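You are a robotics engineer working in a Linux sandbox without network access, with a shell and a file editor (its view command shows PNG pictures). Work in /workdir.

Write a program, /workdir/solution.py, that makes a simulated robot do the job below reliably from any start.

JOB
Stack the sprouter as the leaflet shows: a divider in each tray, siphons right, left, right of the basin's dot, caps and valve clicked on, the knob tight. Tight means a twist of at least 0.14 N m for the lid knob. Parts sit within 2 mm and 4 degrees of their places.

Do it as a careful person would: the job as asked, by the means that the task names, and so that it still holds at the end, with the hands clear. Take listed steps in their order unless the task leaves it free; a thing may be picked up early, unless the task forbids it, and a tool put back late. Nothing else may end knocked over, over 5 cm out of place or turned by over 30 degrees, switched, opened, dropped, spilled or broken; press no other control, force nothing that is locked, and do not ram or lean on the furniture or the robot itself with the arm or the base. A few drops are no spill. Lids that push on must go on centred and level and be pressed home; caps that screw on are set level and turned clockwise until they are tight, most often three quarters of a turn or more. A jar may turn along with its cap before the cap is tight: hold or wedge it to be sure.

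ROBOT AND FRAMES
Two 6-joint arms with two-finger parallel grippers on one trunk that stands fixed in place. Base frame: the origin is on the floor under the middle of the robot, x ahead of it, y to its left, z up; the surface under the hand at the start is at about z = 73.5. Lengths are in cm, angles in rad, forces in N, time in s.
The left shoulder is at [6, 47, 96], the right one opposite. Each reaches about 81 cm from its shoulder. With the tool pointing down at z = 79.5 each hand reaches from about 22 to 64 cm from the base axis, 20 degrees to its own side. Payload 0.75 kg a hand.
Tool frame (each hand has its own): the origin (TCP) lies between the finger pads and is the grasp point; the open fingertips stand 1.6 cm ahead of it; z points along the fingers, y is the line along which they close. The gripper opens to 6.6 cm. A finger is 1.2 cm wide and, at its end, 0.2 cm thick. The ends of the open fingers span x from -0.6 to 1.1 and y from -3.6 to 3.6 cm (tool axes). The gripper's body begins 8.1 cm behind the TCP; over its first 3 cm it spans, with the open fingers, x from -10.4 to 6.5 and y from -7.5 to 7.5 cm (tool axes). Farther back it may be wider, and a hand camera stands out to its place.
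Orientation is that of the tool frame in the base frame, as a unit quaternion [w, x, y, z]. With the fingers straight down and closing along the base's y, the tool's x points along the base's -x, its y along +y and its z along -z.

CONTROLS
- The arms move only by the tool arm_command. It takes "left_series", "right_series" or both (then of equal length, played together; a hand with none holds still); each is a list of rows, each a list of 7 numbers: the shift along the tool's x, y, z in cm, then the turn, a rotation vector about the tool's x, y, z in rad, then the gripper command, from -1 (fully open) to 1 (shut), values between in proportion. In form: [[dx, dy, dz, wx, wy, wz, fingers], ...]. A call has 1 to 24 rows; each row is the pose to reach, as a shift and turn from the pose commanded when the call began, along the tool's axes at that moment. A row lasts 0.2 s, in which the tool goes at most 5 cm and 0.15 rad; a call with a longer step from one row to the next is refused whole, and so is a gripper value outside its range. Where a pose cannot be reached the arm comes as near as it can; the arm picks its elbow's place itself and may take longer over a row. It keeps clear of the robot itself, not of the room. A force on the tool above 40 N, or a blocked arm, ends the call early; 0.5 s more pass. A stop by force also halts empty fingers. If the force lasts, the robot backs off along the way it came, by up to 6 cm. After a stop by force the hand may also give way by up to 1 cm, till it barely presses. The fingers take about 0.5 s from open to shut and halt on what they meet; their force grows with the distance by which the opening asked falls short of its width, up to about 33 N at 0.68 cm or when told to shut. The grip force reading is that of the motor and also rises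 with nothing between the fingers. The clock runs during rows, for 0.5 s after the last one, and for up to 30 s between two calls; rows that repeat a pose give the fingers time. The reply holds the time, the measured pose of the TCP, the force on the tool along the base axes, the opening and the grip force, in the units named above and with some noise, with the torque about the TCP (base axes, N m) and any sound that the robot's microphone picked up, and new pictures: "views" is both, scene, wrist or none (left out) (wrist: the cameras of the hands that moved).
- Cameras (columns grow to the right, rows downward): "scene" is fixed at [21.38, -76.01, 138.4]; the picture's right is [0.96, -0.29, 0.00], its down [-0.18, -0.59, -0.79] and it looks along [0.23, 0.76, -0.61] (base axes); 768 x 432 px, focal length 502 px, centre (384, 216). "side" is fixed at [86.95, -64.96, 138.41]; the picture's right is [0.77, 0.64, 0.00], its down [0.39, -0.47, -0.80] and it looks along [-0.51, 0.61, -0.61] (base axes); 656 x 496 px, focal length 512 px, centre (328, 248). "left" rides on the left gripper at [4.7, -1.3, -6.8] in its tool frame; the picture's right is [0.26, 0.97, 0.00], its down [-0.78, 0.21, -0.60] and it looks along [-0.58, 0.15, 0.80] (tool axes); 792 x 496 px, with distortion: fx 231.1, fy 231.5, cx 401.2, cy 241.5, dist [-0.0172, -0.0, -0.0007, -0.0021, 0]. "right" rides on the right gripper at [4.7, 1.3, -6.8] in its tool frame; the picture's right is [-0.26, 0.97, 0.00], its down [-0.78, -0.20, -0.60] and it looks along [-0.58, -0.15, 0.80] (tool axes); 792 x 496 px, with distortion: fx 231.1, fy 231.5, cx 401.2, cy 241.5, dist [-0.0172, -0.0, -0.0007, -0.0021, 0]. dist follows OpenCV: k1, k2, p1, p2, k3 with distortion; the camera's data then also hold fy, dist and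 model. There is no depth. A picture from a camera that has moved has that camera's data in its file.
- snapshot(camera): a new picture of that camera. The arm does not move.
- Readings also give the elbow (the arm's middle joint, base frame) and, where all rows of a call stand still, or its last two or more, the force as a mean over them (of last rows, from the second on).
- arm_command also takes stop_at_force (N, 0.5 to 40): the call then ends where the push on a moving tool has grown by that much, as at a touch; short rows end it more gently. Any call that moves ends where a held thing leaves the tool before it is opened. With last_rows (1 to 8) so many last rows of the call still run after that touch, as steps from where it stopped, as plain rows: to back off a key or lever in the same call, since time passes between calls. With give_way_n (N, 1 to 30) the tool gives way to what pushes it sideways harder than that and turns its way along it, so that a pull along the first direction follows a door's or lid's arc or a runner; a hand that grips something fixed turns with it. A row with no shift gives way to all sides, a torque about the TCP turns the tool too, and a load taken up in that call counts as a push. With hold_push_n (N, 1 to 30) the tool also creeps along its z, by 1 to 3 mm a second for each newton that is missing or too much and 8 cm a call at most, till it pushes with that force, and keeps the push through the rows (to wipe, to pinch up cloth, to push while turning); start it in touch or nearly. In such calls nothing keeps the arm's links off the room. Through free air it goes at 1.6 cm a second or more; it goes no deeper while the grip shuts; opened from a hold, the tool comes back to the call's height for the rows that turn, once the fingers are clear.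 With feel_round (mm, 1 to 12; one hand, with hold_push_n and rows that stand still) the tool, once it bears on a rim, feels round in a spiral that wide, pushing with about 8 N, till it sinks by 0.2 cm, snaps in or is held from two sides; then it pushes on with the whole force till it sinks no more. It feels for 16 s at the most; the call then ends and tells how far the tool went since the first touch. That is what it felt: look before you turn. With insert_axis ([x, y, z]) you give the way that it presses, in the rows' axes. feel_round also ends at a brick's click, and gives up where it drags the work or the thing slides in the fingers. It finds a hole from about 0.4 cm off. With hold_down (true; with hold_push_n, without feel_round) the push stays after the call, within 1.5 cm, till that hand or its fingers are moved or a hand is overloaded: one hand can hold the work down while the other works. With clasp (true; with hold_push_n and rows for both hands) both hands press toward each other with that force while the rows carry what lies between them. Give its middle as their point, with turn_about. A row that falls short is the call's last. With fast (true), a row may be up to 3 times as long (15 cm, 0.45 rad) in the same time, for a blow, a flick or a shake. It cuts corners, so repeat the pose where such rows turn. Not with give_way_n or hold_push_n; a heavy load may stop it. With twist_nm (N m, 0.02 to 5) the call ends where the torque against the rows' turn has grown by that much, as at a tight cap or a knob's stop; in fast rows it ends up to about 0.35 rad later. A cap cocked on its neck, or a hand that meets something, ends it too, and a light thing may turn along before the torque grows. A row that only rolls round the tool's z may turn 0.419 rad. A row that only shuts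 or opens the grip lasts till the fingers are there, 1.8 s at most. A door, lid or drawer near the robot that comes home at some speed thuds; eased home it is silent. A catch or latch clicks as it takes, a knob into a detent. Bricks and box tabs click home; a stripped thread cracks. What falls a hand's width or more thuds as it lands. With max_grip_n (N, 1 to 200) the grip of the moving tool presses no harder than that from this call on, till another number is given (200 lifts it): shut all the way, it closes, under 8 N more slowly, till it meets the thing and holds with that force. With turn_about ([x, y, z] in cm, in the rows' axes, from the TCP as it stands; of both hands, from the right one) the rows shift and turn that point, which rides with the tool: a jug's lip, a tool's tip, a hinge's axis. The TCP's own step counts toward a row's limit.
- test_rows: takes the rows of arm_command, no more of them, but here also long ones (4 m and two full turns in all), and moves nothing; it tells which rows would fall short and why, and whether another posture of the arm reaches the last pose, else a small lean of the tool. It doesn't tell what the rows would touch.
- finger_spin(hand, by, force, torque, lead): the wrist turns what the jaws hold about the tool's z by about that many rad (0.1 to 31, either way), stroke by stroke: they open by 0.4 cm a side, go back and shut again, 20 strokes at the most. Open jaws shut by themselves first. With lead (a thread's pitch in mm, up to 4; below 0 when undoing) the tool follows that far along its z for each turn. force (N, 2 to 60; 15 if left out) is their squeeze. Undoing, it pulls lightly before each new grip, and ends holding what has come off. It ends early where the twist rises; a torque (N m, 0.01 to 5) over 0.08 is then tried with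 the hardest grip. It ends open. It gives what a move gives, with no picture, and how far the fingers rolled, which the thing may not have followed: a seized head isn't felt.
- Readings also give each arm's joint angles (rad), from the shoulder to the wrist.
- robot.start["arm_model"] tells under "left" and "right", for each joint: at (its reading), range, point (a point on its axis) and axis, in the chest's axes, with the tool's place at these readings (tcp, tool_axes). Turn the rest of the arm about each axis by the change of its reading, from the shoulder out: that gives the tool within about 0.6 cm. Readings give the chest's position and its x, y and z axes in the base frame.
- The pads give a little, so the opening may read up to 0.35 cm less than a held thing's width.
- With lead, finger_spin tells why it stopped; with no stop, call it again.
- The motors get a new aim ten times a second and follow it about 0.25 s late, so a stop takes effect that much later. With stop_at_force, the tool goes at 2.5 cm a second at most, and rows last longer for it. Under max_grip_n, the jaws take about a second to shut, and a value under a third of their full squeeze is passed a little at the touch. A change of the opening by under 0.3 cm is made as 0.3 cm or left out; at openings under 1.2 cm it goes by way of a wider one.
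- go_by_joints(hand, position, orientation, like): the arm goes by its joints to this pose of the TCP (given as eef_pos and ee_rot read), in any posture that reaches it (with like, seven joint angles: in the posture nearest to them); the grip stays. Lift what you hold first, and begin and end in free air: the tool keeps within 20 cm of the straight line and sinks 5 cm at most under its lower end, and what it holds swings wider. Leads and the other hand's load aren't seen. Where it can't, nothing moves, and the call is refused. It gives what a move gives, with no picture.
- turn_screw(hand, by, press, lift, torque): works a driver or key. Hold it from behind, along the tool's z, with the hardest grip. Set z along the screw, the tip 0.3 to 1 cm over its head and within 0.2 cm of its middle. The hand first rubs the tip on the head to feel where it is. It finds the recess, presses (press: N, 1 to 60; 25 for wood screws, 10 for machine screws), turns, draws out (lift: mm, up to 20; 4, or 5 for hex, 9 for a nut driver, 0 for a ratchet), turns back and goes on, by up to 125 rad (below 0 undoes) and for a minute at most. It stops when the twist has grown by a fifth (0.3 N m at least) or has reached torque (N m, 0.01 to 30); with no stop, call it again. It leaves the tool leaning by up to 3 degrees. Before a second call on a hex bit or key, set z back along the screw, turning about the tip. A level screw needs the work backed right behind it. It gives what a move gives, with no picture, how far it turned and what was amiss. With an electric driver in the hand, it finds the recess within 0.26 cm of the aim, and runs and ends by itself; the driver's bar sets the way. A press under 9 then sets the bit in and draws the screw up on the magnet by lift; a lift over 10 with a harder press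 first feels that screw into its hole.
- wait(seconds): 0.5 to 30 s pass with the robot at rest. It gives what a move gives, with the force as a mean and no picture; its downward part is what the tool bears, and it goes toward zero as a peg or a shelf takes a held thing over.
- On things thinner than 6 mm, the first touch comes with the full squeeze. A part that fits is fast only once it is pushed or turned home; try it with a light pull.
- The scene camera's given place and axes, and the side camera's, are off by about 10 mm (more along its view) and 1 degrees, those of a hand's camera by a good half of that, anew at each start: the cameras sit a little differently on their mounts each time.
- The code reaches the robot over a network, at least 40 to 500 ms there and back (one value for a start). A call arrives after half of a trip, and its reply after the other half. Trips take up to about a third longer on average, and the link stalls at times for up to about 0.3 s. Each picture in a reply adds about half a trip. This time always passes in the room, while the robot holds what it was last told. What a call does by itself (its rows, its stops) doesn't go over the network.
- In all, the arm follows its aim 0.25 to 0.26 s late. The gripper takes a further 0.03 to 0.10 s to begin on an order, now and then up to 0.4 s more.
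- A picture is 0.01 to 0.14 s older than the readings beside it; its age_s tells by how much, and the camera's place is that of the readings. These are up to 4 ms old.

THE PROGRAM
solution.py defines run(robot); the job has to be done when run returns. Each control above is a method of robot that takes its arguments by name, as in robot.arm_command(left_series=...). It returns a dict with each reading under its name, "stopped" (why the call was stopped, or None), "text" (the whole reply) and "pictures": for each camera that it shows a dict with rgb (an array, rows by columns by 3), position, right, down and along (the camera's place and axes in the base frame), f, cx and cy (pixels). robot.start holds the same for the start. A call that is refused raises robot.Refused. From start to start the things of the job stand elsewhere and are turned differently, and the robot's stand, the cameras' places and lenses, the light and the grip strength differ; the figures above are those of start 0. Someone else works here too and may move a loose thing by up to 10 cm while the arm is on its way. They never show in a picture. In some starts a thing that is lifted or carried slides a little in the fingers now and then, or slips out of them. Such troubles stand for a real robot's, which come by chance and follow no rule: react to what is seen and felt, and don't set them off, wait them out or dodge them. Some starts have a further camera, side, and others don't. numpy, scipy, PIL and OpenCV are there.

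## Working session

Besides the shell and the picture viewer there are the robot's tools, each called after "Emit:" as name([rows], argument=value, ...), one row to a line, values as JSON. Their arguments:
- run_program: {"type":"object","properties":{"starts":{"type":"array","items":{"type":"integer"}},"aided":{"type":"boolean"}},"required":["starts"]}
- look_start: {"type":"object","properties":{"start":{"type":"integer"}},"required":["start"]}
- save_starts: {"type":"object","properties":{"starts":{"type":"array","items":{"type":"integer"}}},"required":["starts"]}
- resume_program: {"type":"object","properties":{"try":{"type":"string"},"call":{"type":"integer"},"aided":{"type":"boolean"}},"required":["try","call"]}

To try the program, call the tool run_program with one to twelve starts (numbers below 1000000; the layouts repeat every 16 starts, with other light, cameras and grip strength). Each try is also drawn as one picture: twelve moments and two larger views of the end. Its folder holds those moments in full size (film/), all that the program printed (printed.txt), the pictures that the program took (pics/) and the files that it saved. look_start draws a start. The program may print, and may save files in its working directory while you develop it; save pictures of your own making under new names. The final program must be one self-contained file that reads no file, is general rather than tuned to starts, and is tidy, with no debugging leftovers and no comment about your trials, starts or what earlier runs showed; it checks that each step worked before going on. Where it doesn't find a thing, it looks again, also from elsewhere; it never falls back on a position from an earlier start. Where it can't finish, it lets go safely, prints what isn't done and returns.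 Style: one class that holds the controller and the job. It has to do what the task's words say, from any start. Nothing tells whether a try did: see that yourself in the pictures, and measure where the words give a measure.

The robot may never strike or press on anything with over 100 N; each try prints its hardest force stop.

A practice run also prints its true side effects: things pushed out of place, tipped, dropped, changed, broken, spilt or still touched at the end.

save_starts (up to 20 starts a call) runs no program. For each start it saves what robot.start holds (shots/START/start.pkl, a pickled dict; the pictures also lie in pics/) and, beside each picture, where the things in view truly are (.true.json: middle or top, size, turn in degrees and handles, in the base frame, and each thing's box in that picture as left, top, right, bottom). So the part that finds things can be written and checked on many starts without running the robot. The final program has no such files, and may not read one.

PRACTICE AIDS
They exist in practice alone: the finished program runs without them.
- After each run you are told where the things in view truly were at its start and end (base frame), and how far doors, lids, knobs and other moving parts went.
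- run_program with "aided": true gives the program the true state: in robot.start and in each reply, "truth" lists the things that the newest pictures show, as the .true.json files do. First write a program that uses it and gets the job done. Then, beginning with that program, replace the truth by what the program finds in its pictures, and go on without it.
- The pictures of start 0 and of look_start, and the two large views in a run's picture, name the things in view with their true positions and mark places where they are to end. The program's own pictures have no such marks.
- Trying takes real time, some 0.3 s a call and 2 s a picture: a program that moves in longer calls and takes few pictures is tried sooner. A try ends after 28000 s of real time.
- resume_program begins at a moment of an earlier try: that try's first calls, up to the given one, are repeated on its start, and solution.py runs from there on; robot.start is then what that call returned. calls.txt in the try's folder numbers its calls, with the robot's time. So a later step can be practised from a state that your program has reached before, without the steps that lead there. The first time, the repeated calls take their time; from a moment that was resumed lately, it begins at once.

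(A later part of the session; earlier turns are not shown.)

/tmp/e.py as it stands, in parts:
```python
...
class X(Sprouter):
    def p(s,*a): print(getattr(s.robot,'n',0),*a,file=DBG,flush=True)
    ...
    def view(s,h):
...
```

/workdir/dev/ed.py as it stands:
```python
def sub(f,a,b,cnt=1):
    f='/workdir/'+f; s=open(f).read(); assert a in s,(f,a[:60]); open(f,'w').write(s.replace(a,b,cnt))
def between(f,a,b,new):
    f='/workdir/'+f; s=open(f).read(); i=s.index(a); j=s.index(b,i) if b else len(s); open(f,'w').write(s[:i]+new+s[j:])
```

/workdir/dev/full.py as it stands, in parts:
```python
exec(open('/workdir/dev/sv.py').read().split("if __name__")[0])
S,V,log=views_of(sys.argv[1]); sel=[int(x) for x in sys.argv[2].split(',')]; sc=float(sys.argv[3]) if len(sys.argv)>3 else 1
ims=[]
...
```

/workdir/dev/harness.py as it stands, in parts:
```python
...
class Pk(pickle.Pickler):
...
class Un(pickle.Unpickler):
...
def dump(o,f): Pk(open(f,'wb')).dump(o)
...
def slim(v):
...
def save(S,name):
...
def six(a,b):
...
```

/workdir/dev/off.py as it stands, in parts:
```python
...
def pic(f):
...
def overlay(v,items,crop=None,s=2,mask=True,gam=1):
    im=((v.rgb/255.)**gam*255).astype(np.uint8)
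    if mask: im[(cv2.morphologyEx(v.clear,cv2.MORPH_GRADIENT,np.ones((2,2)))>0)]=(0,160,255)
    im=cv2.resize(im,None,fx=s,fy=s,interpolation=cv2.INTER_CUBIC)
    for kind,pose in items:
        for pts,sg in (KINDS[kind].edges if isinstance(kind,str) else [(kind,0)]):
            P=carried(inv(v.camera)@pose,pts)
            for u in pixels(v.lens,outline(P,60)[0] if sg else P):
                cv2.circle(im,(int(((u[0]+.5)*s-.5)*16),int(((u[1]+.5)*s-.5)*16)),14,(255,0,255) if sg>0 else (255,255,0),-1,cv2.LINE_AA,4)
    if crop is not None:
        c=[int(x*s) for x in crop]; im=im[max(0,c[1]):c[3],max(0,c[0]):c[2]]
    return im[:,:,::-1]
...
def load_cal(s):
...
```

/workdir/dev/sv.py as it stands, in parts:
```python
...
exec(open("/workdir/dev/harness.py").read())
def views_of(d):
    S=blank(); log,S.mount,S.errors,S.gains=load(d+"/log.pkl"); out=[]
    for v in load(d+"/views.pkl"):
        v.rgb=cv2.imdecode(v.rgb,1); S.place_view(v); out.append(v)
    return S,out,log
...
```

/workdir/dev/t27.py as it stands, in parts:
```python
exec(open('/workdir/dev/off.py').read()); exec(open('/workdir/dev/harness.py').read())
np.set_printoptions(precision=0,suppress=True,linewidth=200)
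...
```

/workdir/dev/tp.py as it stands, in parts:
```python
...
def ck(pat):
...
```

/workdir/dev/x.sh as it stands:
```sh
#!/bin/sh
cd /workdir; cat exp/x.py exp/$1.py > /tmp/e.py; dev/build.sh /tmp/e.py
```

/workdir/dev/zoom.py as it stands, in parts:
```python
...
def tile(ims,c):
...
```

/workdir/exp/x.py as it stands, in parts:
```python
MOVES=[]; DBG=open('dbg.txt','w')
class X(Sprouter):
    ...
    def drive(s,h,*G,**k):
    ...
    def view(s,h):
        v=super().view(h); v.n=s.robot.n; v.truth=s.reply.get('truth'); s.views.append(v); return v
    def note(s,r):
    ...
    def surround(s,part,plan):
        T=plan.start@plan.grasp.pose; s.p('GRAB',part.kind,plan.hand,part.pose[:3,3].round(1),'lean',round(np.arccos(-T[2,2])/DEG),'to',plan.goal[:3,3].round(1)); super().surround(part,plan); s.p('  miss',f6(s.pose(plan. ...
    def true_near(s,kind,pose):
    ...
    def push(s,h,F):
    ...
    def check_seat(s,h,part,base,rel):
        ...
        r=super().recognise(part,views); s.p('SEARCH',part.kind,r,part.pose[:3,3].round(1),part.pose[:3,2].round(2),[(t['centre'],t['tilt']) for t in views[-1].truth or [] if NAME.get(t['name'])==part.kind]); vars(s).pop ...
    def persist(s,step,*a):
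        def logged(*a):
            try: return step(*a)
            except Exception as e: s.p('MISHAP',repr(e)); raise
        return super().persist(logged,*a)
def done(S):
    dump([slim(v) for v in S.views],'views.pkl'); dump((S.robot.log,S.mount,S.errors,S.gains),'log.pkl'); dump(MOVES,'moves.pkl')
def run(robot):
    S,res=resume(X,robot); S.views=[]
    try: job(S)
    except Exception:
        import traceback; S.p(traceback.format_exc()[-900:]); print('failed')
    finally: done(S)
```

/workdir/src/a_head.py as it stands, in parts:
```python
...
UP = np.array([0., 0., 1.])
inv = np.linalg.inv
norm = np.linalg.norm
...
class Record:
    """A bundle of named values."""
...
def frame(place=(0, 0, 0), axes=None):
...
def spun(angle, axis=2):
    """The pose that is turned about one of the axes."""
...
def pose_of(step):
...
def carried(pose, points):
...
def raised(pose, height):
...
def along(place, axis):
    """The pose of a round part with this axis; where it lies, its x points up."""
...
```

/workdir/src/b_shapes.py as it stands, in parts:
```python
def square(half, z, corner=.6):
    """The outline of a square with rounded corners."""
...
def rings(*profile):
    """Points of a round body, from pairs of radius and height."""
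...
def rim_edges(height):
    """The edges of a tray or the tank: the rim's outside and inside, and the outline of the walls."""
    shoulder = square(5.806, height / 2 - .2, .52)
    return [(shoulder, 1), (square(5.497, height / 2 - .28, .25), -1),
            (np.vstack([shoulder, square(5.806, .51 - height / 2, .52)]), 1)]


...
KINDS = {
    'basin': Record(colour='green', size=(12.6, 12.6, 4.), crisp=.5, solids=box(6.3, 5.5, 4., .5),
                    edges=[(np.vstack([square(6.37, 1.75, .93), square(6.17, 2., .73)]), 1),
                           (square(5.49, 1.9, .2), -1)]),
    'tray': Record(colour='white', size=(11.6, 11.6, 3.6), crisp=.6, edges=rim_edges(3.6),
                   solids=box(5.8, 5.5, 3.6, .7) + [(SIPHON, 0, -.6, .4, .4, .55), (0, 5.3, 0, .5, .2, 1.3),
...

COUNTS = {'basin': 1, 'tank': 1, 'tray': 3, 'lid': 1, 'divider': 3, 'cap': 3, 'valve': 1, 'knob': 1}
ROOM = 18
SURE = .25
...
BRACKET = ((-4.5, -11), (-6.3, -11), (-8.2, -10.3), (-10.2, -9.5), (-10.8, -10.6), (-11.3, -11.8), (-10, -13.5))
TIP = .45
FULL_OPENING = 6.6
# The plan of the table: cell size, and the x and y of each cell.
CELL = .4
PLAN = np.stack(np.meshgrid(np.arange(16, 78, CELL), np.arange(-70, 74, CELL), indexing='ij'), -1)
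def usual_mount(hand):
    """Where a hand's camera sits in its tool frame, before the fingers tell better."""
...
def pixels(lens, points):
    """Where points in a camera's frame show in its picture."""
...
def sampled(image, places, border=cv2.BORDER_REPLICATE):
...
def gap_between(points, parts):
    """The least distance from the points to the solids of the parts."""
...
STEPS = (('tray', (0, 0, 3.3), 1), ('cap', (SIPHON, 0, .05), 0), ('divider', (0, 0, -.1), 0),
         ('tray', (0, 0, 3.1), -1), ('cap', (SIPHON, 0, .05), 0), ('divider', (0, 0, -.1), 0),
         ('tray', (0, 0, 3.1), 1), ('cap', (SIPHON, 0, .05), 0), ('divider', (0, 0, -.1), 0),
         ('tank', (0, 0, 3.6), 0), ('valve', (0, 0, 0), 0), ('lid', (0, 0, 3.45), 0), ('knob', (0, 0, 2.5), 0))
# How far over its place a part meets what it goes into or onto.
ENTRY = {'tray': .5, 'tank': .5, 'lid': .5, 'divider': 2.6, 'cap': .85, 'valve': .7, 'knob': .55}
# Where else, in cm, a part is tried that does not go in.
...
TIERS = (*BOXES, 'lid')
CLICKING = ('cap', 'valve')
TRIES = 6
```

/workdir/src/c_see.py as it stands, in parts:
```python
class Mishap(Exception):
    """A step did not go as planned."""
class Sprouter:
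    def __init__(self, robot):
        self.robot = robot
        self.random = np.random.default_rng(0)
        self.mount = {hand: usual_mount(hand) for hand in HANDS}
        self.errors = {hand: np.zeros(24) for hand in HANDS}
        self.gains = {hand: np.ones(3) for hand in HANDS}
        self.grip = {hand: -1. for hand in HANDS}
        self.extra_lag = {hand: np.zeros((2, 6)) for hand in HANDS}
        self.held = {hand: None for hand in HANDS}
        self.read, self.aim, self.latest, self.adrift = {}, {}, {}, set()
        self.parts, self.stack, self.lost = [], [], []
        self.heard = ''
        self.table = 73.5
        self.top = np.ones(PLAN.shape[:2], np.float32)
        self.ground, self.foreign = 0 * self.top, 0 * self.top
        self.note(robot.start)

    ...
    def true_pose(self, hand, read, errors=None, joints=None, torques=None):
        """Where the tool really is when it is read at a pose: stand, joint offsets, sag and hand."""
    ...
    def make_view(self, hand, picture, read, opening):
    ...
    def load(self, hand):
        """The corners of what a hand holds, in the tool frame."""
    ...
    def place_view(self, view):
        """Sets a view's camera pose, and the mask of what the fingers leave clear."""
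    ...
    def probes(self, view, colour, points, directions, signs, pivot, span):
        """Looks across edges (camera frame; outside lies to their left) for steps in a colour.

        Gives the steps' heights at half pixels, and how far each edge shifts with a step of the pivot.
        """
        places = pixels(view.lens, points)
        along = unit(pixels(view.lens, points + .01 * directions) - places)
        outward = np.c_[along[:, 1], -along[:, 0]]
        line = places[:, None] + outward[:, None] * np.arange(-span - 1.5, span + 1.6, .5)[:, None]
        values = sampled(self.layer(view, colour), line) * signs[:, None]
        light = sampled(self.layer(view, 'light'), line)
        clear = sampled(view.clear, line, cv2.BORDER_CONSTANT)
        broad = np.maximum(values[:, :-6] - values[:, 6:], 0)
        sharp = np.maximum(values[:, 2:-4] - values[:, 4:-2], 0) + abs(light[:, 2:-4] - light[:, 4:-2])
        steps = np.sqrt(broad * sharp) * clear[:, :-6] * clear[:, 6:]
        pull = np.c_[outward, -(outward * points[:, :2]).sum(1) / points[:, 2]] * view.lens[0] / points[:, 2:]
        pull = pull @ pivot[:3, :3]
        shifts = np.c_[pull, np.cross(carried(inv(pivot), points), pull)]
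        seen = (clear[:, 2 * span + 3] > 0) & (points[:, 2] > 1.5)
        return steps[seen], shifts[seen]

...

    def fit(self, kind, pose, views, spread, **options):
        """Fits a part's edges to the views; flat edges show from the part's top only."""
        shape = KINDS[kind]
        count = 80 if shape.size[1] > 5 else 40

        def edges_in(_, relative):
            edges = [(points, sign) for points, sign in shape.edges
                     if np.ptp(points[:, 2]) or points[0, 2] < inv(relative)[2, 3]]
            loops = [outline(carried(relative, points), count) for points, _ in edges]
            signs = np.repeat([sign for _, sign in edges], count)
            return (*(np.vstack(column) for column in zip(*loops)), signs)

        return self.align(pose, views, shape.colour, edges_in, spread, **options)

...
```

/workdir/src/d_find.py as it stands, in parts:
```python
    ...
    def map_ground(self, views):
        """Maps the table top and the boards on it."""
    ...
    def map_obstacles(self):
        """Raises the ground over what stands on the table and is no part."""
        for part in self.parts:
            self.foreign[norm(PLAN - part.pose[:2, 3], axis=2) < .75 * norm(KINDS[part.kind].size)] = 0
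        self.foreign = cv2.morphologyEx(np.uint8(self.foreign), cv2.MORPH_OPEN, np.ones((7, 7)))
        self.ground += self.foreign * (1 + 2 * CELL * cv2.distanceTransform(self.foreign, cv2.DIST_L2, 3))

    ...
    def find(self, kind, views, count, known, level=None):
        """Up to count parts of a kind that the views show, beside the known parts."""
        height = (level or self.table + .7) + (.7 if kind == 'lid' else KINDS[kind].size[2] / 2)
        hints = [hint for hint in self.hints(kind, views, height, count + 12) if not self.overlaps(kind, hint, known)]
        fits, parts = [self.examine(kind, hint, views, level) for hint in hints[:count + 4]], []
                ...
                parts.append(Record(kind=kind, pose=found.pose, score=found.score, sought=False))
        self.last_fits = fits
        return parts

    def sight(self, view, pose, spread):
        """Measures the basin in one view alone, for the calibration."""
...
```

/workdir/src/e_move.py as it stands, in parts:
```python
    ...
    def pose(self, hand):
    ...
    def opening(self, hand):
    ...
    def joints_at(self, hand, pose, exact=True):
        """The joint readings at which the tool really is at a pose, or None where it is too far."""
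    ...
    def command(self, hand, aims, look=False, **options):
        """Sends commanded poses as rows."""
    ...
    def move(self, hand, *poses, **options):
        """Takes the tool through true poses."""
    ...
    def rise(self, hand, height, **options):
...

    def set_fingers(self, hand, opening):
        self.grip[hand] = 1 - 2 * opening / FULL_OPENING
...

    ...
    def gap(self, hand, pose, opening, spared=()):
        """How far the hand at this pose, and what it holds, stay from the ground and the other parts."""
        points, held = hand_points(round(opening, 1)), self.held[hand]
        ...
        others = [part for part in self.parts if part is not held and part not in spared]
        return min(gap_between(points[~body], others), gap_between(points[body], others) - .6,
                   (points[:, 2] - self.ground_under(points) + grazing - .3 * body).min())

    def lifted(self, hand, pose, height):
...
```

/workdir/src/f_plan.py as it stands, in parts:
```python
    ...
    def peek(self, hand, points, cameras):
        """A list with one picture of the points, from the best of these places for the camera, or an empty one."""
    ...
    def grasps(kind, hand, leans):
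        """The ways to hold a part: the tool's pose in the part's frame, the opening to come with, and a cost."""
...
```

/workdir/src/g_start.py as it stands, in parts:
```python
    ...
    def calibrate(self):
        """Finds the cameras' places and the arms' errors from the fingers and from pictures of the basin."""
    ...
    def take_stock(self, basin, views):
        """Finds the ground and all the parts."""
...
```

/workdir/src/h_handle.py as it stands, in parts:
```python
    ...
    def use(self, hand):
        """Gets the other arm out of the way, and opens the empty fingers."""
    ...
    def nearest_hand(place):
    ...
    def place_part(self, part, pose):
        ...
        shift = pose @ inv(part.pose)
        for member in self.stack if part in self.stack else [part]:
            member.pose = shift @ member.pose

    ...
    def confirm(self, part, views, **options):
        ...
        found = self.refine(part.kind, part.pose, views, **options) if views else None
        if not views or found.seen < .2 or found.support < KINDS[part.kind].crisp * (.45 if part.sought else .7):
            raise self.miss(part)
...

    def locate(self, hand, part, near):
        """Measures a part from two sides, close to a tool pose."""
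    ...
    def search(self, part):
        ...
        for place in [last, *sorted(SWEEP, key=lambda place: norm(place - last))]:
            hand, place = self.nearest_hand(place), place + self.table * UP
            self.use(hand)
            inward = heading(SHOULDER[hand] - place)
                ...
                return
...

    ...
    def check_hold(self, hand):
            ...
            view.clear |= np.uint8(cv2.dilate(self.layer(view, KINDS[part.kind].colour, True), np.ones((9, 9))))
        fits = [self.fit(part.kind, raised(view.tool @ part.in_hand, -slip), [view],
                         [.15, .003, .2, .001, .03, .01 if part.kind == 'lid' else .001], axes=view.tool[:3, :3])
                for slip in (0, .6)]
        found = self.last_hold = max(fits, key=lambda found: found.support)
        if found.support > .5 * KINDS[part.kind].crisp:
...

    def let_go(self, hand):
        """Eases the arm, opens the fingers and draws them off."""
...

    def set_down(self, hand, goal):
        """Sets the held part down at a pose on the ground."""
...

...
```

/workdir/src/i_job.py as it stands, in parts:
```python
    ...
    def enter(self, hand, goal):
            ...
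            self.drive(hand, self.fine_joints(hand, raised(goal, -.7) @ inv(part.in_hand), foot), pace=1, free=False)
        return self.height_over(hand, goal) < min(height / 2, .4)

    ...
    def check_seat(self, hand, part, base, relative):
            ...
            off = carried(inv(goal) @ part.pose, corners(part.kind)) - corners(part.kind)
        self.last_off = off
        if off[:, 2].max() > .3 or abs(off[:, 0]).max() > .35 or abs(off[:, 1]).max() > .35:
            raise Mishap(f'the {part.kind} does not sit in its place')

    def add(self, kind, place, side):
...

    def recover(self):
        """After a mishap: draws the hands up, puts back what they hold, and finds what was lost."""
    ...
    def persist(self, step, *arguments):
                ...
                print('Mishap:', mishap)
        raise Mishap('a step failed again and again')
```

View /workdir/v/a.png

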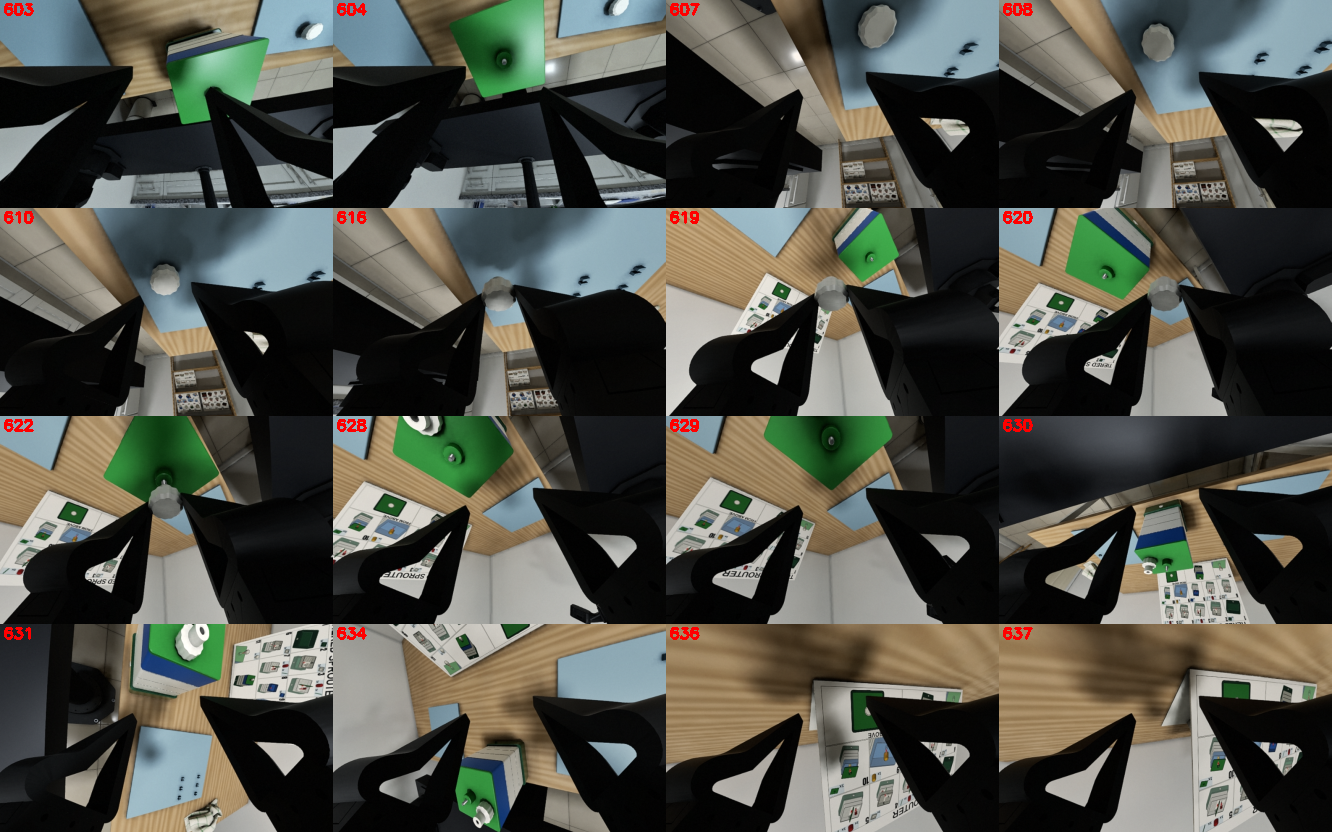

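```bash
cd /workdir && export OMP_NUM_THREADS=1 OPENBLAS_NUM_THREADS=1; python3 - <<'E'
exec(open('dev/ed.py').read())
sub('src/c_see.py',"""        broad = np.maximum(values[:, :-6] - values[:, 6:], 0)
""","""        broad = np.maximum(values[:, :-6] - values[:, 6:], 0)
        if not signs.any():
            colours = sampled(view.rgb, line).astype(np.float32)
            broad = norm(colours[:, :-6] - colours[:, 6:], axis=2) / 1.7
""")
E
cat > dev/t31.py <<'E'
exec(open('/workdir/dev/sv.py').read().split("if __name__")[0]); exec(open('/workdir/dev/tp.py').read().split("if __name__")[0].split('\n',1)[1])
import json
S9,V9,_=views_of('runs/015_start9'); S0=ck('015_start0/ck_lid13')
def from_pic(S,f,w):
    c=pic(f); h='right'; C=frame(c['position'],Rotation.from_matrix(np.array([c['right'],c['down'],c['along']]).T).as_matrix())
    return S.make_view(h,c,C@inv(usual_mount(h)),w)
items=[(S9,v) for v in V9 if v.n in(586,589,591,599,601) and v.items[0][0]=='knob']+[(S0,from_pic(S0,f'runs/015_start0/pics/{n}_right.png',3.02)) for n in(616,619,620,622)]
for S,v in items:
    v.load=None; S.place_view(v)
G=[g for g in S9.grasps('knob','right',(12,-12))]
def trial(edges,spread,show=False,noise=.12):
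    KINDS['knob'].edges=edges; ims=[]; rng=np.random.default_rng(1); R=[]
    for S,v in items:
        g=G[0] if S is S9 else G[GI]; out=[]
        for k in range(4):
            P=v.tool@frame(rng.normal(size=3)*[noise,0,noise]*(k>0))@inv(g.pose)
            fits=[S.fit('knob',v.tool@frame((0,0,slip))@inv(v.tool)@P,[v],spread,axes=v.tool[:3,:3]) for slip in(0,.6)]
            f=max(fits,key=lambda f:f.support); out.append(np.r_[six(inv(v.tool)@f.pose,inv(g.pose))[[0,2,4]],f.support])
        R.append(out)
        if show:
            u=pixels(v.lens,carried(inv(v.camera)@f.pose,[0,0,.7])); ims.append(overlay(v,[('knob',f.pose)],np.r_[u-60,u+60],2.4,True,.8).copy())
    R=np.array(R)
    for r in R: print(r.mean(0),r.std(0)[:3])
    if show: cv2.imwrite('/workdir/v/a.png',tile(ims,5))
E
cat > /tmp/t.py <<'E'
exec(open('/workdir/dev/t31.py').read())
for GI in (0,1):
    print(GI); trial([(rings((1.56,0.),(1.57,1.15),(1.32,1.4)),0),(rings((1.32,1.4)),0)],[.15,.003,.2,.001,.03,.001],GI==0)
E
sed -i 's/if sg else P/if sg is not None else P/; s/\[(kind,0)\]/[(kind,None)]/; s/if sg>0 else/if sg is None or sg>=0 else/' dev/off.py; python3 /tmp/t.py
```

```text
0
[-0.83 12.15  4.35  0.23] [0.04 0.38 2.07]
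[-0.77 12.8   7.9   0.28] [0.04 0.   0.  ]
[-0.85 12.12  2.75  0.23] [0.05 0.04 0.3 ]
[-0.88 12.83  7.45  0.29] [0.04 0.04 0.09]
[-0.85 12.55  5.4   0.25] [0.15 0.05 1.45]
[-0.12 11.55  0.72  0.18] [0.65 3.55 1.05]
[-2.2   3.4  -1.25  0.21] [1.45 3.41 0.68]
[-1.45 12.    3.3   0.22] [1.53 4.01 3.14]
[-0.53 13.8   2.1   0.26] [0.13 0.17 0.07]
1
[-0.85 11.97  3.33  0.22] [0.05 0.08 0.43]
[-0.72 12.8   8.    0.29] [0.04 0.12 0.69]
[-0.88 12.2   2.95  0.23] [0.04 0.1  0.69]
[-0.85 12.85  7.38  0.29] [0.05 0.05 0.19]
[-0.85 12.58  5.47  0.25] [0.09 0.04 0.92]
[-1.65  5.97  1.52  0.22] [2.65 7.58 0.88]
[1.12 8.   0.25 0.24] [0.95 5.04 1.79]
[0.4  9.15 3.55 0.35] [2.14 6.38 0.55]
[ 1.33 13.45  2.92  0.44] [0.04 0.05 0.08]
```

View /workdir/v/a.png

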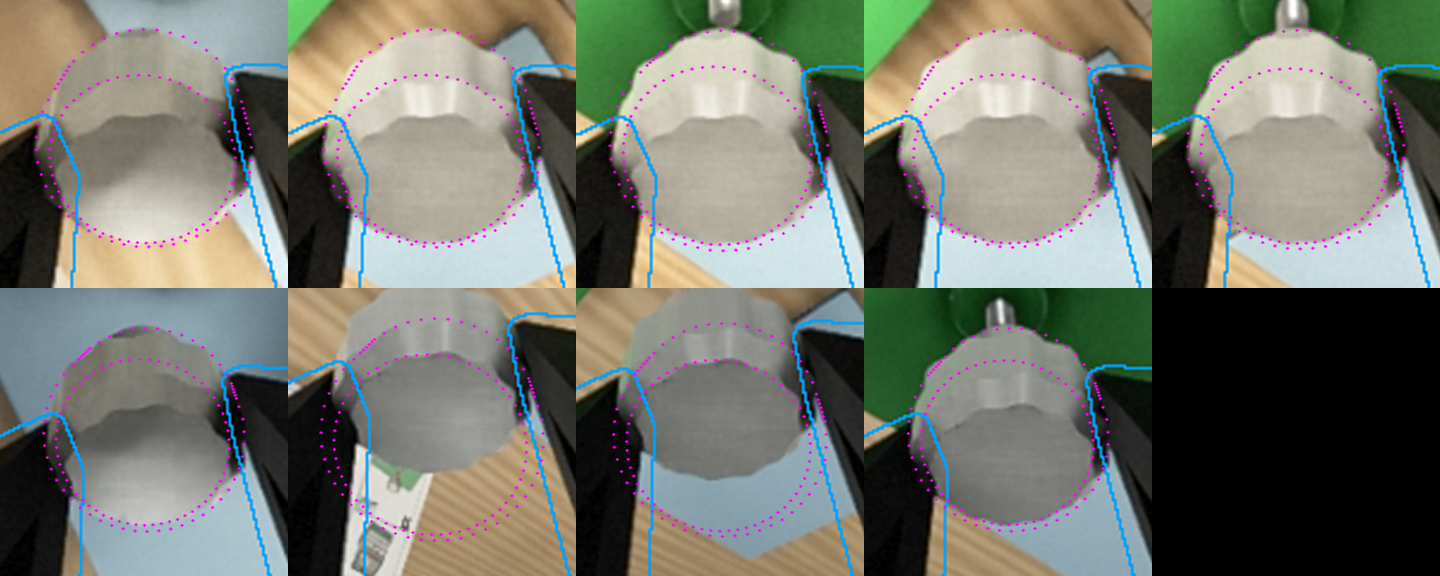

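```bash
cd /workdir && export OMP_NUM_THREADS=1 OPENBLAS_NUM_THREADS=1; sed -i "s/(12,-12))\]/(12,-12,0))]/; s/g=G\[0\] if S is S9 else G\[GI\]/g=G[GI]/" dev/t31.py; cat > /tmp/t.py <<'E'
exec(open('/workdir/dev/t31.py').read())
for GI in (0,1):
    print(GI); trial([(rings((1.56,0.),(1.57,1.15),(1.32,1.4)),0),(rings((1.32,1.4)),0)],[.15,.003,.2,.001,.03,.001],True); import shutil; shutil.copy('v/a.png',f'v/b{GI}.png')
cv2.imwrite('v/a.png',np.vstack([cv2.imread('v/b0.png'),cv2.imread('v/b1.png')]))
E
python3 /tmp/t.py
```

```text
0
[0.47 0.9  6.75 0.25] [0.04 0.35 1.88]
[0.62 1.07 7.83 0.28] [0.04 0.08 0.04]
[0.7  0.8  6.35 0.28] [0.12 0.17 2.17]
[0.6  1.02 7.83 0.29] [0.   0.04 0.11]
[0.67 0.9  7.38 0.29] [0.04 0.07 0.16]
[0.82 2.02 1.57 0.19] [0.04 0.08 0.15]
[0.95 1.88 1.93 0.23] [0.05 0.08 0.23]
[0.65 3.38 7.65 0.27] [0.05 0.11 0.5 ]
[0.73 3.17 5.88 0.27] [0.04 0.04 0.28]
1
[-1.28  0.27  2.2   0.34] [0.04 0.04 0.  ]
[-0.38 -0.67  3.12  0.46] [0.08 0.04 0.08]
[-0.45 -0.53  3.12  0.45] [0.05 0.13 0.11]
[-0.8  -0.1   2.73  0.42] [0.   0.   0.04]
[-0.62 -0.38  3.1   0.42] [0.04 0.04 0.07]
[-0.7  2.1  2.2  0.3] [0.07 0.07 0.07]
[0.03 1.32 3.05 0.32] [0.04 0.04 0.05]
[0.12 1.1  3.17 0.4 ] [0.04 0.   0.04]
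[-0.38  1.9   2.7   0.46] [0.04 0.   0.  ]
```

View /workdir/v/a.png

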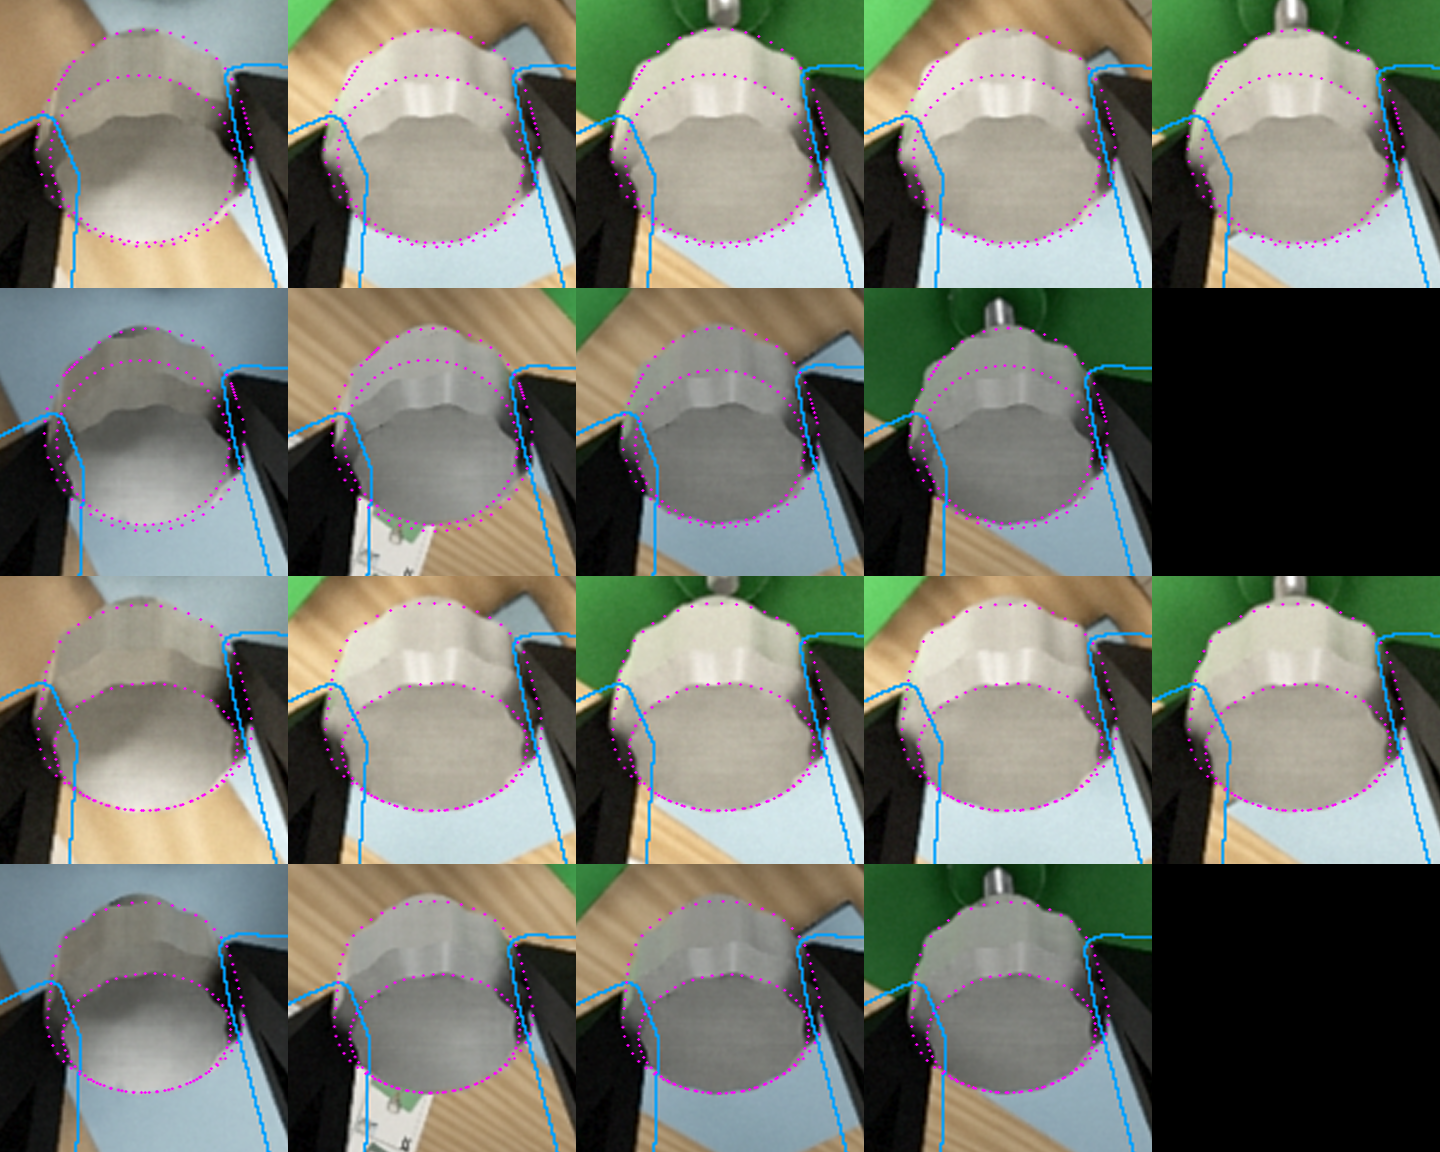

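```bash
cd /workdir && export OMP_NUM_THREADS=1 OPENBLAS_NUM_THREADS=1; cat > /tmp/t.py <<'E'
exec(open('/workdir/dev/t31.py').read())
from scipy.optimize import minimize
GI=1
mk=lambda a,b,c,d,e:[(rings((a,b),(c,d),(e,1.4)),0),(rings((e,1.4)),0)]
st=[v for v in V9 if v.n in(576,577,579,606,607,609,610,612)]
K=load(glob.glob('runs/015_start9/ck_lid13*')[0])[1]['parts']; k0=[p for p in K if p.kind=='knob'][0].pose
k1=[v for v in V9 if v.n==610][0].items[0][1]; k0=[v for v in V9 if v.n==577][0].items[0][1]
G2=[[along(k0[:3,3],UP),[v for v in V9 if v.n in(576,577,579)]],[k1,[v for v in V9 if v.n in(609,610,612)]]]
print([len(g[1]) for g in G2])
H=[[v.tool@frame((0,0,.15*(S is S0)))@inv(G[1].pose),[v],S] for S,v in items]
def f(x,keep=False):
    KINDS['knob'].edges=mk(*x); t=[]
    for it in H:
        r=it[2].fit('knob',it[0],it[1],[.15,.003,.2,.001,.003,.001],axes=it[1][0].tool[:3,:3],search=keep); t.append(r.support)
        if keep: it[0]=r.pose
    for it in G2:
        r=S9.fit('knob',it[0],it[1],[.15,.15,.15,.001,.001,.001],search=keep); t+=[r.support]*3
        if keep: it[0]=r.pose
    if keep: print(np.round(t,2),[six(inv(it[1][0].tool)@it[0],inv(G[1].pose))[[0,2]] for it in H],[it[0][:3,3] for it in G2])
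    return -np.mean(t)
x=np.array([1.56,0,1.57,1.15,1.32]); f(x,True)
for k in range(2):
    x=minimize(f,x,method='Nelder-Mead',options=dict(initial_simplex=np.vstack([x,x+np.diag([.04,-.12,.04,.08,-.04])]),maxfev=120,xatol=.005,fatol=.001)).x; print(x.round(3),f(x,True))
print(k0[:3,3],k1[:3,3])
trial(mk(*x),[.15,.003,.2,.001,.03,.001],True)
E
python3 /tmp/t.py; ls dev/cal*.pkl; ls runs | tr '\n' ' '
```

```text
[3, 3]
[0.28 0.41 0.39 0.39 0.36 0.27 0.3  0.31 0.35 0.27 0.27 0.27 0.26 0.26 0.26] [array([-1.6,  0.5]), array([-1.4,  0.5]), array([-1.3,  0.4]), array([-1.4,  0.5]), array([-1.3,  0.3]), array([-1.4,  2.8]), array([-1.9,  3.6]), array([-1.6,  3.3]), array([-0.6,  2.2])] [array([ 31.72, -30.46,  75.9 ]), array([33.64,  0.01, 94.52])]
[0.35 0.45 0.45 0.47 0.44 0.33 0.39 0.44 0.5  0.33 0.33 0.33 0.31 0.31 0.31] [array([-0.5, -1.2]), array([-0.5, -1.2]), array([-0.6, -1.2]), array([-0.7, -1.1]), array([-0.7, -1. ]), array([-0.2,  0.7]), array([-0.2,  0.8]), array([0. , 0.4]), array([-0.2,  0.8])] [array([ 31.71, -30.45,  75.98]), array([33.64,  0.02, 94.64])]
[1.57 0.01 1.55 1.07 1.25] -0.38329768778366924
[0.37 0.47 0.48 0.5  0.47 0.34 0.38 0.43 0.48 0.32 0.32 0.32 0.32 0.32 0.32] [array([-0.4, -1.4]), array([-0.6, -1. ]), array([-0.6, -0.9]), array([-0.7, -0.9]), array([-0.7, -0.9]), array([-0.3,  0.8]), array([-0.2,  0.7]), array([-0.2,  0.8]), array([-0.2,  0.8])] [array([ 31.71, -30.45,  75.96]), array([33.64,  0.01, 94.57])]
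[1.57 0.02 1.56 1.11 1.25] -0.38808252080515976
[ 31.72 -30.45  75.86] [33.62  0.02 94.47]
[-1.28 -0.25 -0.95  0.36] [0.33 0.38 0.38]
[-0.62 -0.97  0.17  0.48] [0.04 0.04 0.04]
[-0.65 -0.93  0.2   0.48] [0.05 0.04 0.  ]
[-0.7  -0.9   0.25  0.49] [0.   0.   0.05]
[-0.7  -0.95  0.32  0.47] [0.   0.05 0.04]
[-0.53  1.03 -0.53  0.34] [0.22 0.28 0.23]
[-0.12  0.68  0.23  0.38] [0.11 0.13 0.15]
[-0.12  0.7   0.28  0.43] [0.11 0.12 0.11]
[-0.15  0.75  0.25  0.46] [0.05 0.05 0.05]
dev/cal0.pkl
dev/cal1.pkl
dev/cal11.pkl
dev/cal2.pkl
dev/cal3.pkl
dev/cal5.pkl
dev/cal6.pkl
dev/cal8.pkl
002_start12 003_start12 004_start12 005_start12 005_start5 006_start12 006_start4 007_start0 007_start1 007_start11 007_start2 007_start3 007_start5 007_start6 007_start8 008_start2 008_start3 008_start5 009_start5 010_start5 011_start5 012_start0 012_start1 012_start13 012_start15 012_start2 012_start9 013_start2 014_start0 014_start13 014_start15 014_start2 015_start0 015_start13 015_start15 015_start2 015_start5 015_start9 016_start9 017_start9 
```

```bash
cd /workdir && export OMP_NUM_THREADS=1 OPENBLAS_NUM_THREADS=1; cat > /tmp/t.py <<'E'
exec(open('/workdir/dev/off.py').read())
old=KINDS['knob'].edges; new=[(rings((1.57,0),(1.56,1.1),(1.25,1.4)),0),(rings((1.25,1.4)),0)]
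for s in (0,1,2,3,5,6,8,11):
    S,views,parts=load_cal(s); S.map_ground(views); T=[p for k,p,_ in parts if k=='knob'][0]
    known=[Record(kind=k,pose=p) for k,p,_ in parts if k in('basin','tray','tank','lid','divider','cap','valve')]
    for e in (old,new):
        KINDS['knob'].edges=e; S.find('knob',views,1,known)
        print(s,[(round(f.score,2),round(norm(f.pose[:3,3]-T[:3,3]),2),round(abs(f.pose[2,2]),1)) for f in sorted(S.last_fits,key=lambda f:-f.score)][:4])
E
python3 /tmp/t.py 2>&1 | sed 's/np.float64//g; s/np.float32//g'
```

```text
0 [((0.65), (0.22), (1.0)), ((0.3), (30.37), (0.1)), ((0.26), (54.83), (0.0)), ((0.12), (100.15), (1.0))]
0 [((0.49), (0.15), (1.0)), ((0.35), (54.97), (0.0)), ((0.33), (31.52), (0.0)), ((0.17), (99.11), (1.0))]
1 [((0.59), (0.23), (1.0)), ((0.28), (39.02), (0.0)), ((0.26), (42.39), (0.0)), ((0.26), (53.32), (0.0))]
1 [((0.42), (0.19), (1.0)), ((0.3), (53.6), (0.0)), ((0.26), (38.0), (0.0)), ((0.26), (42.34), (0.0))]
2 [((0.53), (0.34), (1.0)), ((0.28), (42.23), (0.0)), ((0.27), (43.79), (0.0)), ((0.23), (51.52), (0.0))]
2 [((0.42), (0.3), (1.0)), ((0.29), (62.05), (1.0)), ((0.26), (43.79), (0.0)), ((0.26), (42.18), (0.0))]
3 [((0.6), (0.24), (1.0)), ((0.26), (37.63), (0.0)), ((0.22), (55.69), (0.0)), ((0.22), (50.8), (0.0))]
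3 [((0.41), (0.17), (1.0)), ((0.3), (55.82), (0.1)), ((0.29), (38.15), (0.1)), ((0.21), (51.18), (0.0))]
5 [((0.58), (0.32), (1.0)), ((0.26), (46.56), (0.0)), ((0.26), (60.75), (0.0)), ((0.25), (36.77), (0.0))]
5 [((0.34), (60.98), (0.0)), ((0.34), (0.28), (1.0)), ((0.26), (45.62), (0.0)), ((0.24), (36.79), (0.0))]
6 [((0.64), (0.4), (1.0)), ((0.28), (28.45), (0.0)), ((0.25), (42.82), (0.0)), ((0.24), (51.8), (0.0))]
6 [((0.44), (0.32), (1.0)), ((0.35), (52.34), (0.1)), ((0.33), (28.96), (0.1)), ((0.23), (42.53), (0.0))]
8 [((0.54), (0.33), (1.0)), ((0.29), (54.63), (0.0)), ((0.27), (35.16), (0.0)), ((0.22), (41.8), (0.0))]
8 [((0.36), (35.5), (0.0)), ((0.36), (0.37), (0.1)), ((0.29), (54.52), (0.0)), ((0.23), (49.78), (0.0))]
11 [((0.52), (0.25), (1.0)), ((0.35), (39.06), (0.0)), ((0.31), (53.63), (0.0)), ((0.25), (44.39), (0.0))]
11 [((0.43), (39.57), (0.1)), ((0.41), (0.21), (1.0)), ((0.35), (53.48), (0.0)), ((0.24), (51.19), (0.1))]
```

```bash
cd /workdir && export OMP_NUM_THREADS=1 OPENBLAS_NUM_THREADS=1; rm -rf src_old14; cp -r src src_old15; python3 - <<'E'
exec(open('dev/ed.py').read())
# shapes
sub('src/b_shapes.py',"""    shoulder = square(5.806, height / 2 - .2, .52)
    return [(shoulder, 1), (square(5.497, height / 2 - .28, .25), -1),
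            (np.vstack([shoulder, square(5.806, .51 - height / 2, .52)]), 1)]""",
"""    shoulder = square(5.806, height / 2 - .03, .52)
    return [(shoulder, 1), (square(5.497, height / 2 - .11, .25), -1),
            (np.vstack([shoulder, square(5.806, .68 - height / 2, .52)]), 1)]""")
sub('src/b_shapes.py',"""
COUNTS =""","""# In the fingers' shade the knob may be lighter or darker than what lies behind it.
HELD_EDGES = {'knob': [(rings((1.57, 0), (1.56, 1.1), (1.25, 1.4)), 0), (rings((1.25, 1.4)), 0)]}

COUNTS =""")
sub('src/b_shapes.py',"""TIP = .45
""","""TIP = .45
# The x and z of the upper front edge of the platform that carries the arms.
PLATFORM = (17.3, 83.3)
""")
sub('src/b_shapes.py',"('valve', (0, 0, 0), 0)","('valve', (0, 0, .15), 0)")
sub('src/b_shapes.py',"'divider': 2.6, 'cap': .85, 'valve': .7, 'knob': .55}","'divider': 2.4, 'cap': .9, 'valve': .65, 'knob': .55}")
sub('src/b_shapes.py',"TRIES = 6","""# The knob's place on the lid when it is tight, the twist to reach (N m) and the ends of the wrist's strokes.
KNOB_HOME = (0, 0, 2.05)
TIGHT = .3
STROKE = (-2.5, 2.1)
TRIES = 8""")
# seeing
sub('src/c_see.py','''    def fit(self, kind, pose, views, spread, **options):''','''    def fit(self, kind, pose, views, spread, own_edges=None, **options):''')
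sub('src/c_see.py',"for points, sign in shape.edges\n","for points, sign in own_edges or shape.edges\n")
sub('src/d_find.py',"""        self.ground += self.foreign""","""        self.top *= cv2.dilate(self.foreign, np.ones((9, 9))) == 0
        self.ground += self.foreign""")
sub('src/d_find.py',"""        self.last_fits = fits
""","""        self.last_fits = fits
        for view in views:
            view.layers = {}
""")
sub('src/e_move.py',"""        return min(gap_between(points[~body], others), gap_between(points[body], others) - .6,
""","""        return min(gap_between(points[~body], others), gap_between(points[body], others) - .6,
                   norm(np.maximum(points[:, ::2] - PLATFORM, 0), axis=1).min() - 2,
""")
sub('src/e_move.py',"stay from the ground and the other parts","stay from the other parts, the platform and the ground")
sub('src/e_move.py',"""    def set_fingers(""","""    def roll(self, hand, angle, pace=.1, **options):
        \"\"\"Turns the tool clockwise about its own axis, by the last joint alone.\"\"\"
        angles = np.linspace(0, angle, int(abs(angle) / pace) + 2)[1:]
        self.command(hand, [self.aim[hand] @ spun(share) for share in [*angles, angle]], **options)

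    def set_fingers(""")
sub('src/h_handle.py',"for member in self.stack if part in self.stack else [part]:","for member in self.stack if part in self.stack and part.kind in TIERS else [part]:")
sub('src/h_handle.py',"(.45 if part.sought else .7)","(.45 if part.sought else .6)")
sub('src/h_handle.py',"""        fits = [self.fit(part.kind, raised(view.tool @ part.in_hand, -slip), [view],
                         [.15, .003, .2, .001, .03, .01 if part.kind == 'lid' else .001], axes=view.tool[:3, :3])
                for slip in (0, .6)]
""","""        spread = [.15, .003, .2, .001, .03, .01 if part.kind == 'lid' else .001]
        fits = [self.fit(part.kind, view.tool @ raised(part.in_hand, slip), [view], spread, HELD_EDGES.get(part.kind),
                         axes=view.tool[:3, :3]) for slip in (0, .6)]
""")
sub('src/h_handle.py',"""            hand, place = self.nearest_hand(place), place + self.table * UP
""","""            tops = [tier.pose[2, 3] for tier in self.stack if norm(tier.pose[:2, 3] - place[:2]) < 9]
            hand, place = self.nearest_hand(place), place + max([self.table, *tops]) * UP
""")
between('src/h_handle.py',"    def let_go(","    def set_down(",'''    def release(self, hand):
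        """Eases the arm and opens the fingers a little."""
        self.drive(hand, self.joints(hand), free=False)
        self.set_fingers(hand, self.opening(hand) + 1.2)

    def let_go(self, hand):
        part, self.held[hand] = self.held[hand], None
        part.pose = self.pose(hand) @ part.in_hand
        self.release(hand)
        self.rise(hand, 5, free=False)

''')
sub('src/i_job.py',"< min(height / 2, .4)","< (.4 if height > .6 else .27)")
sub('src/i_job.py',"""        self.last_off = off
        if off[:, 2].max() > .3 or abs(off[:, 0]).max() > .35 or abs(off[:, 1]).max() > .35:
""","""        self.last_off = off
        # The ends of a divider are hidden in the slots that hold them.
        if off[:, 2].max() > .3 or abs(off[:, :1 if part.kind == 'divider' else 2]).max() > .35:
""")
sub('src/i_job.py',"""    def recover(self):""",'''    def over_knob(self, knob):
        """The plan to take the knob with the wrist's axis on its own, at the start of a stroke."""
        hand = self.nearest_hand(knob.pose[:3, 3])
        grasp, = self.grasps('knob', hand, (0,))
        grasp.pose = grasp.pose @ frame((TIP, 0, .2)) @ pose_of(self.errors[hand][-6:])
        joints = self.joints_at(hand, knob.pose @ grasp.pose)
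        if joints is None:
            raise Mishap('the knob is out of reach')
        joints[5] = STROKE[0]
        return Record(hand=hand, grasp=grasp, start=self.true_pose(hand, None, joints=joints) @ inv(grasp.pose))

    def stroke(self, hand):
        """Grips the knob and turns it, by small steps where it resists; tells whether it got tight."""
        self.set_fingers(hand, 0)
        if self.opening(hand) < 2.5:
            raise Mishap('the knob is not between the fingers')
        self.push(hand, 10)
        twist = 0
        while twist < TIGHT:
            room = STROKE[1] - self.joints(hand)[5]
            if (self.reply['stopped'] or twist > .11) and room > -.8:
                self.roll(hand, .025)
            elif room > .1:
                self.roll(hand, min(room, 1.7), twist_nm=.12)
            else:
                return False
            twist = self.reply[hand + '_moment'][2]
        return True

    def tighten(self):
        """Screws the knob down, with a push on the stack that keeps it from turning along."""
        lid, knob = self.stack[-2:]
        plan = self.over_knob(knob)
        self.use(plan.hand)
        self.locate(plan.hand, knob, plan.start @ plan.grasp.pose)
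        plan = self.over_knob(knob)
        self.surround(knob, plan)
        hand = plan.hand
        for _ in range(9):
            tight = self.stroke(hand)
            self.release(hand)
            if tight:
                self.rise(hand, 5, free=False)
                return self.check_seat(hand, knob, lid, frame(KNOB_HOME))
            self.roll(hand, STROKE[0] - self.joints(hand)[5], .3)
            self.move(hand, plan.start @ plan.grasp.pose, pace=1)
        raise Mishap('the knob does not get tight')

    def recover(self):''')
sub('src/i_job.py',"""        raise Mishap('a step failed again and again')""","""        raise Mishap('a step failed again and again')

    def work(self):
        self.take_stock(*self.calibrate())
        self.persist(self.slide_basin)
        for step in STEPS:
            self.persist(self.lay_out)
            self.persist(self.add, *step)
        self.persist(self.tighten)
        self.tight = True

    def withdraw(self):
        \"\"\"Puts down what the hands still hold, and takes them clear of the table.\"\"\"
        self.lost = []
        for step, *arguments in (self.recover,), (self.park, 'left'), (self.park, 'right'):
            try:
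                step(*arguments)
            except (Mishap, self.robot.Refused) as mishap:
                print('Mishap:', mishap)

    def left_to_do(self):
        steps = ['place the basin', *(f'add a {kind}' for kind, _, _ in STEPS)][len(self.stack):]
        return steps + ['tighten the knob'] * (not self.tight)
""")
sub('src/c_see.py',"        self.heard = ''\n","        self.heard, self.tight = '', False\n")
E
mkdir -p fin; cat > fin/z_run.py <<'E'


def run(robot):
    sprouter = Sprouter(robot)
    try:
        sprouter.work()
    except (Mishap, robot.Refused) as mishap:
        print(f'Stopped: {mishap}. Not done:', ', '.join(sprouter.left_to_do()))
    sprouter.withdraw()
E
python3 - <<'E'
exec(open('/workdir/dev/ed.py').read())
sub('exp/x.py',"v.truth=s.reply.get('truth'); s.views.append(v); return v","v.truth=s.reply.get('truth'); s.views.append(v); flush(s,12); return v")
sub('exp/x.py',"'to',plan.goal[:3,3].round(1))","'to',getattr(plan,'goal',plan.start)[:3,3].round(1))")
between('exp/x.py',"def done(S):","def run(robot)","""def flush(S,keep):
    while len(S.views)>keep:
        with open('views.pkl','ab') as f: Pk(f).dump(slim(S.views.pop(0)))
def logs(S): dump((S.robot.log,S.mount,S.errors,S.gains),'log.pkl'); dump(MOVES,'moves.pkl')
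def done(S): flush(S,0); logs(S)
""")
sub('exp/x.py',"    def persist(s,step,*a):","""    def roll(s,h,angle,*a,**k):
        super().roll(h,angle,*a,**k); r=s.reply; s.p('  roll',round(angle,2),'q5',s.joints(h)[5].round(2),'z',s.pose(h)[2,3].round(2),'F',r[h+'_force'][2],'M',r[h+'_moment'][2])
    def persist(s,step,*a):""")
sub('exp/x.py',"except Exception as e: s.p('MISHAP',repr(e)); raise\n","except Exception as e: s.p('MISHAP',repr(e)); raise\n            finally: logs(s)\n")
sub('dev/sv.py',"""    for v in load(d+"/views.pkl"):""","""    f=open(d+"/views.pkl",'rb'); L=[]
    while f.peek(1):
        o=Un(f).load(); L+=o if isinstance(o,list) else [o]
    for v in L:
        if want and v.n not in want: continue""")
sub('dev/sv.py',"def views_of(d):","def views_of(d,want=None):")
sub('dev/sv.py',"views_of(sys.argv[1]);","views_of(sys.argv[1],[int(x) for x in sys.argv[2].split(',')] if len(sys.argv)>2 and sys.argv[2] else None);")
sub('dev/full.py',"views_of(sys.argv[1]);","views_of(sys.argv[1],[int(x) for x in sys.argv[2].split(',')]);")
E
cat > exp/e11.py <<'E'
def job(S):
    vars(S).setdefault('tight',False)
    if not S.parts:
        S.take_stock(*S.calibrate()); del S.last_fits; save(S,'stock'); S.p('table',S.table,len(S.parts),'lost',[p.kind for p in S.lost])
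    try:
        if not S.stack:
            S.persist(S.slide_basin); save(S,'basin')
        for step in STEPS[len(S.stack)-1:]:
            S.persist(S.lay_out); S.persist(S.add,*step); save(S,step[0]+str(len(S.stack)))
        S.persist(S.tighten); S.tight=True
    except Mishap as e: print('Stopped',e,S.left_to_do())
    S.withdraw(); S.p('END',S.tight,S.reply['clock'],'cpu',time.process_time())
E
dev/x.sh e11
```

```text
1743 solution.py
```

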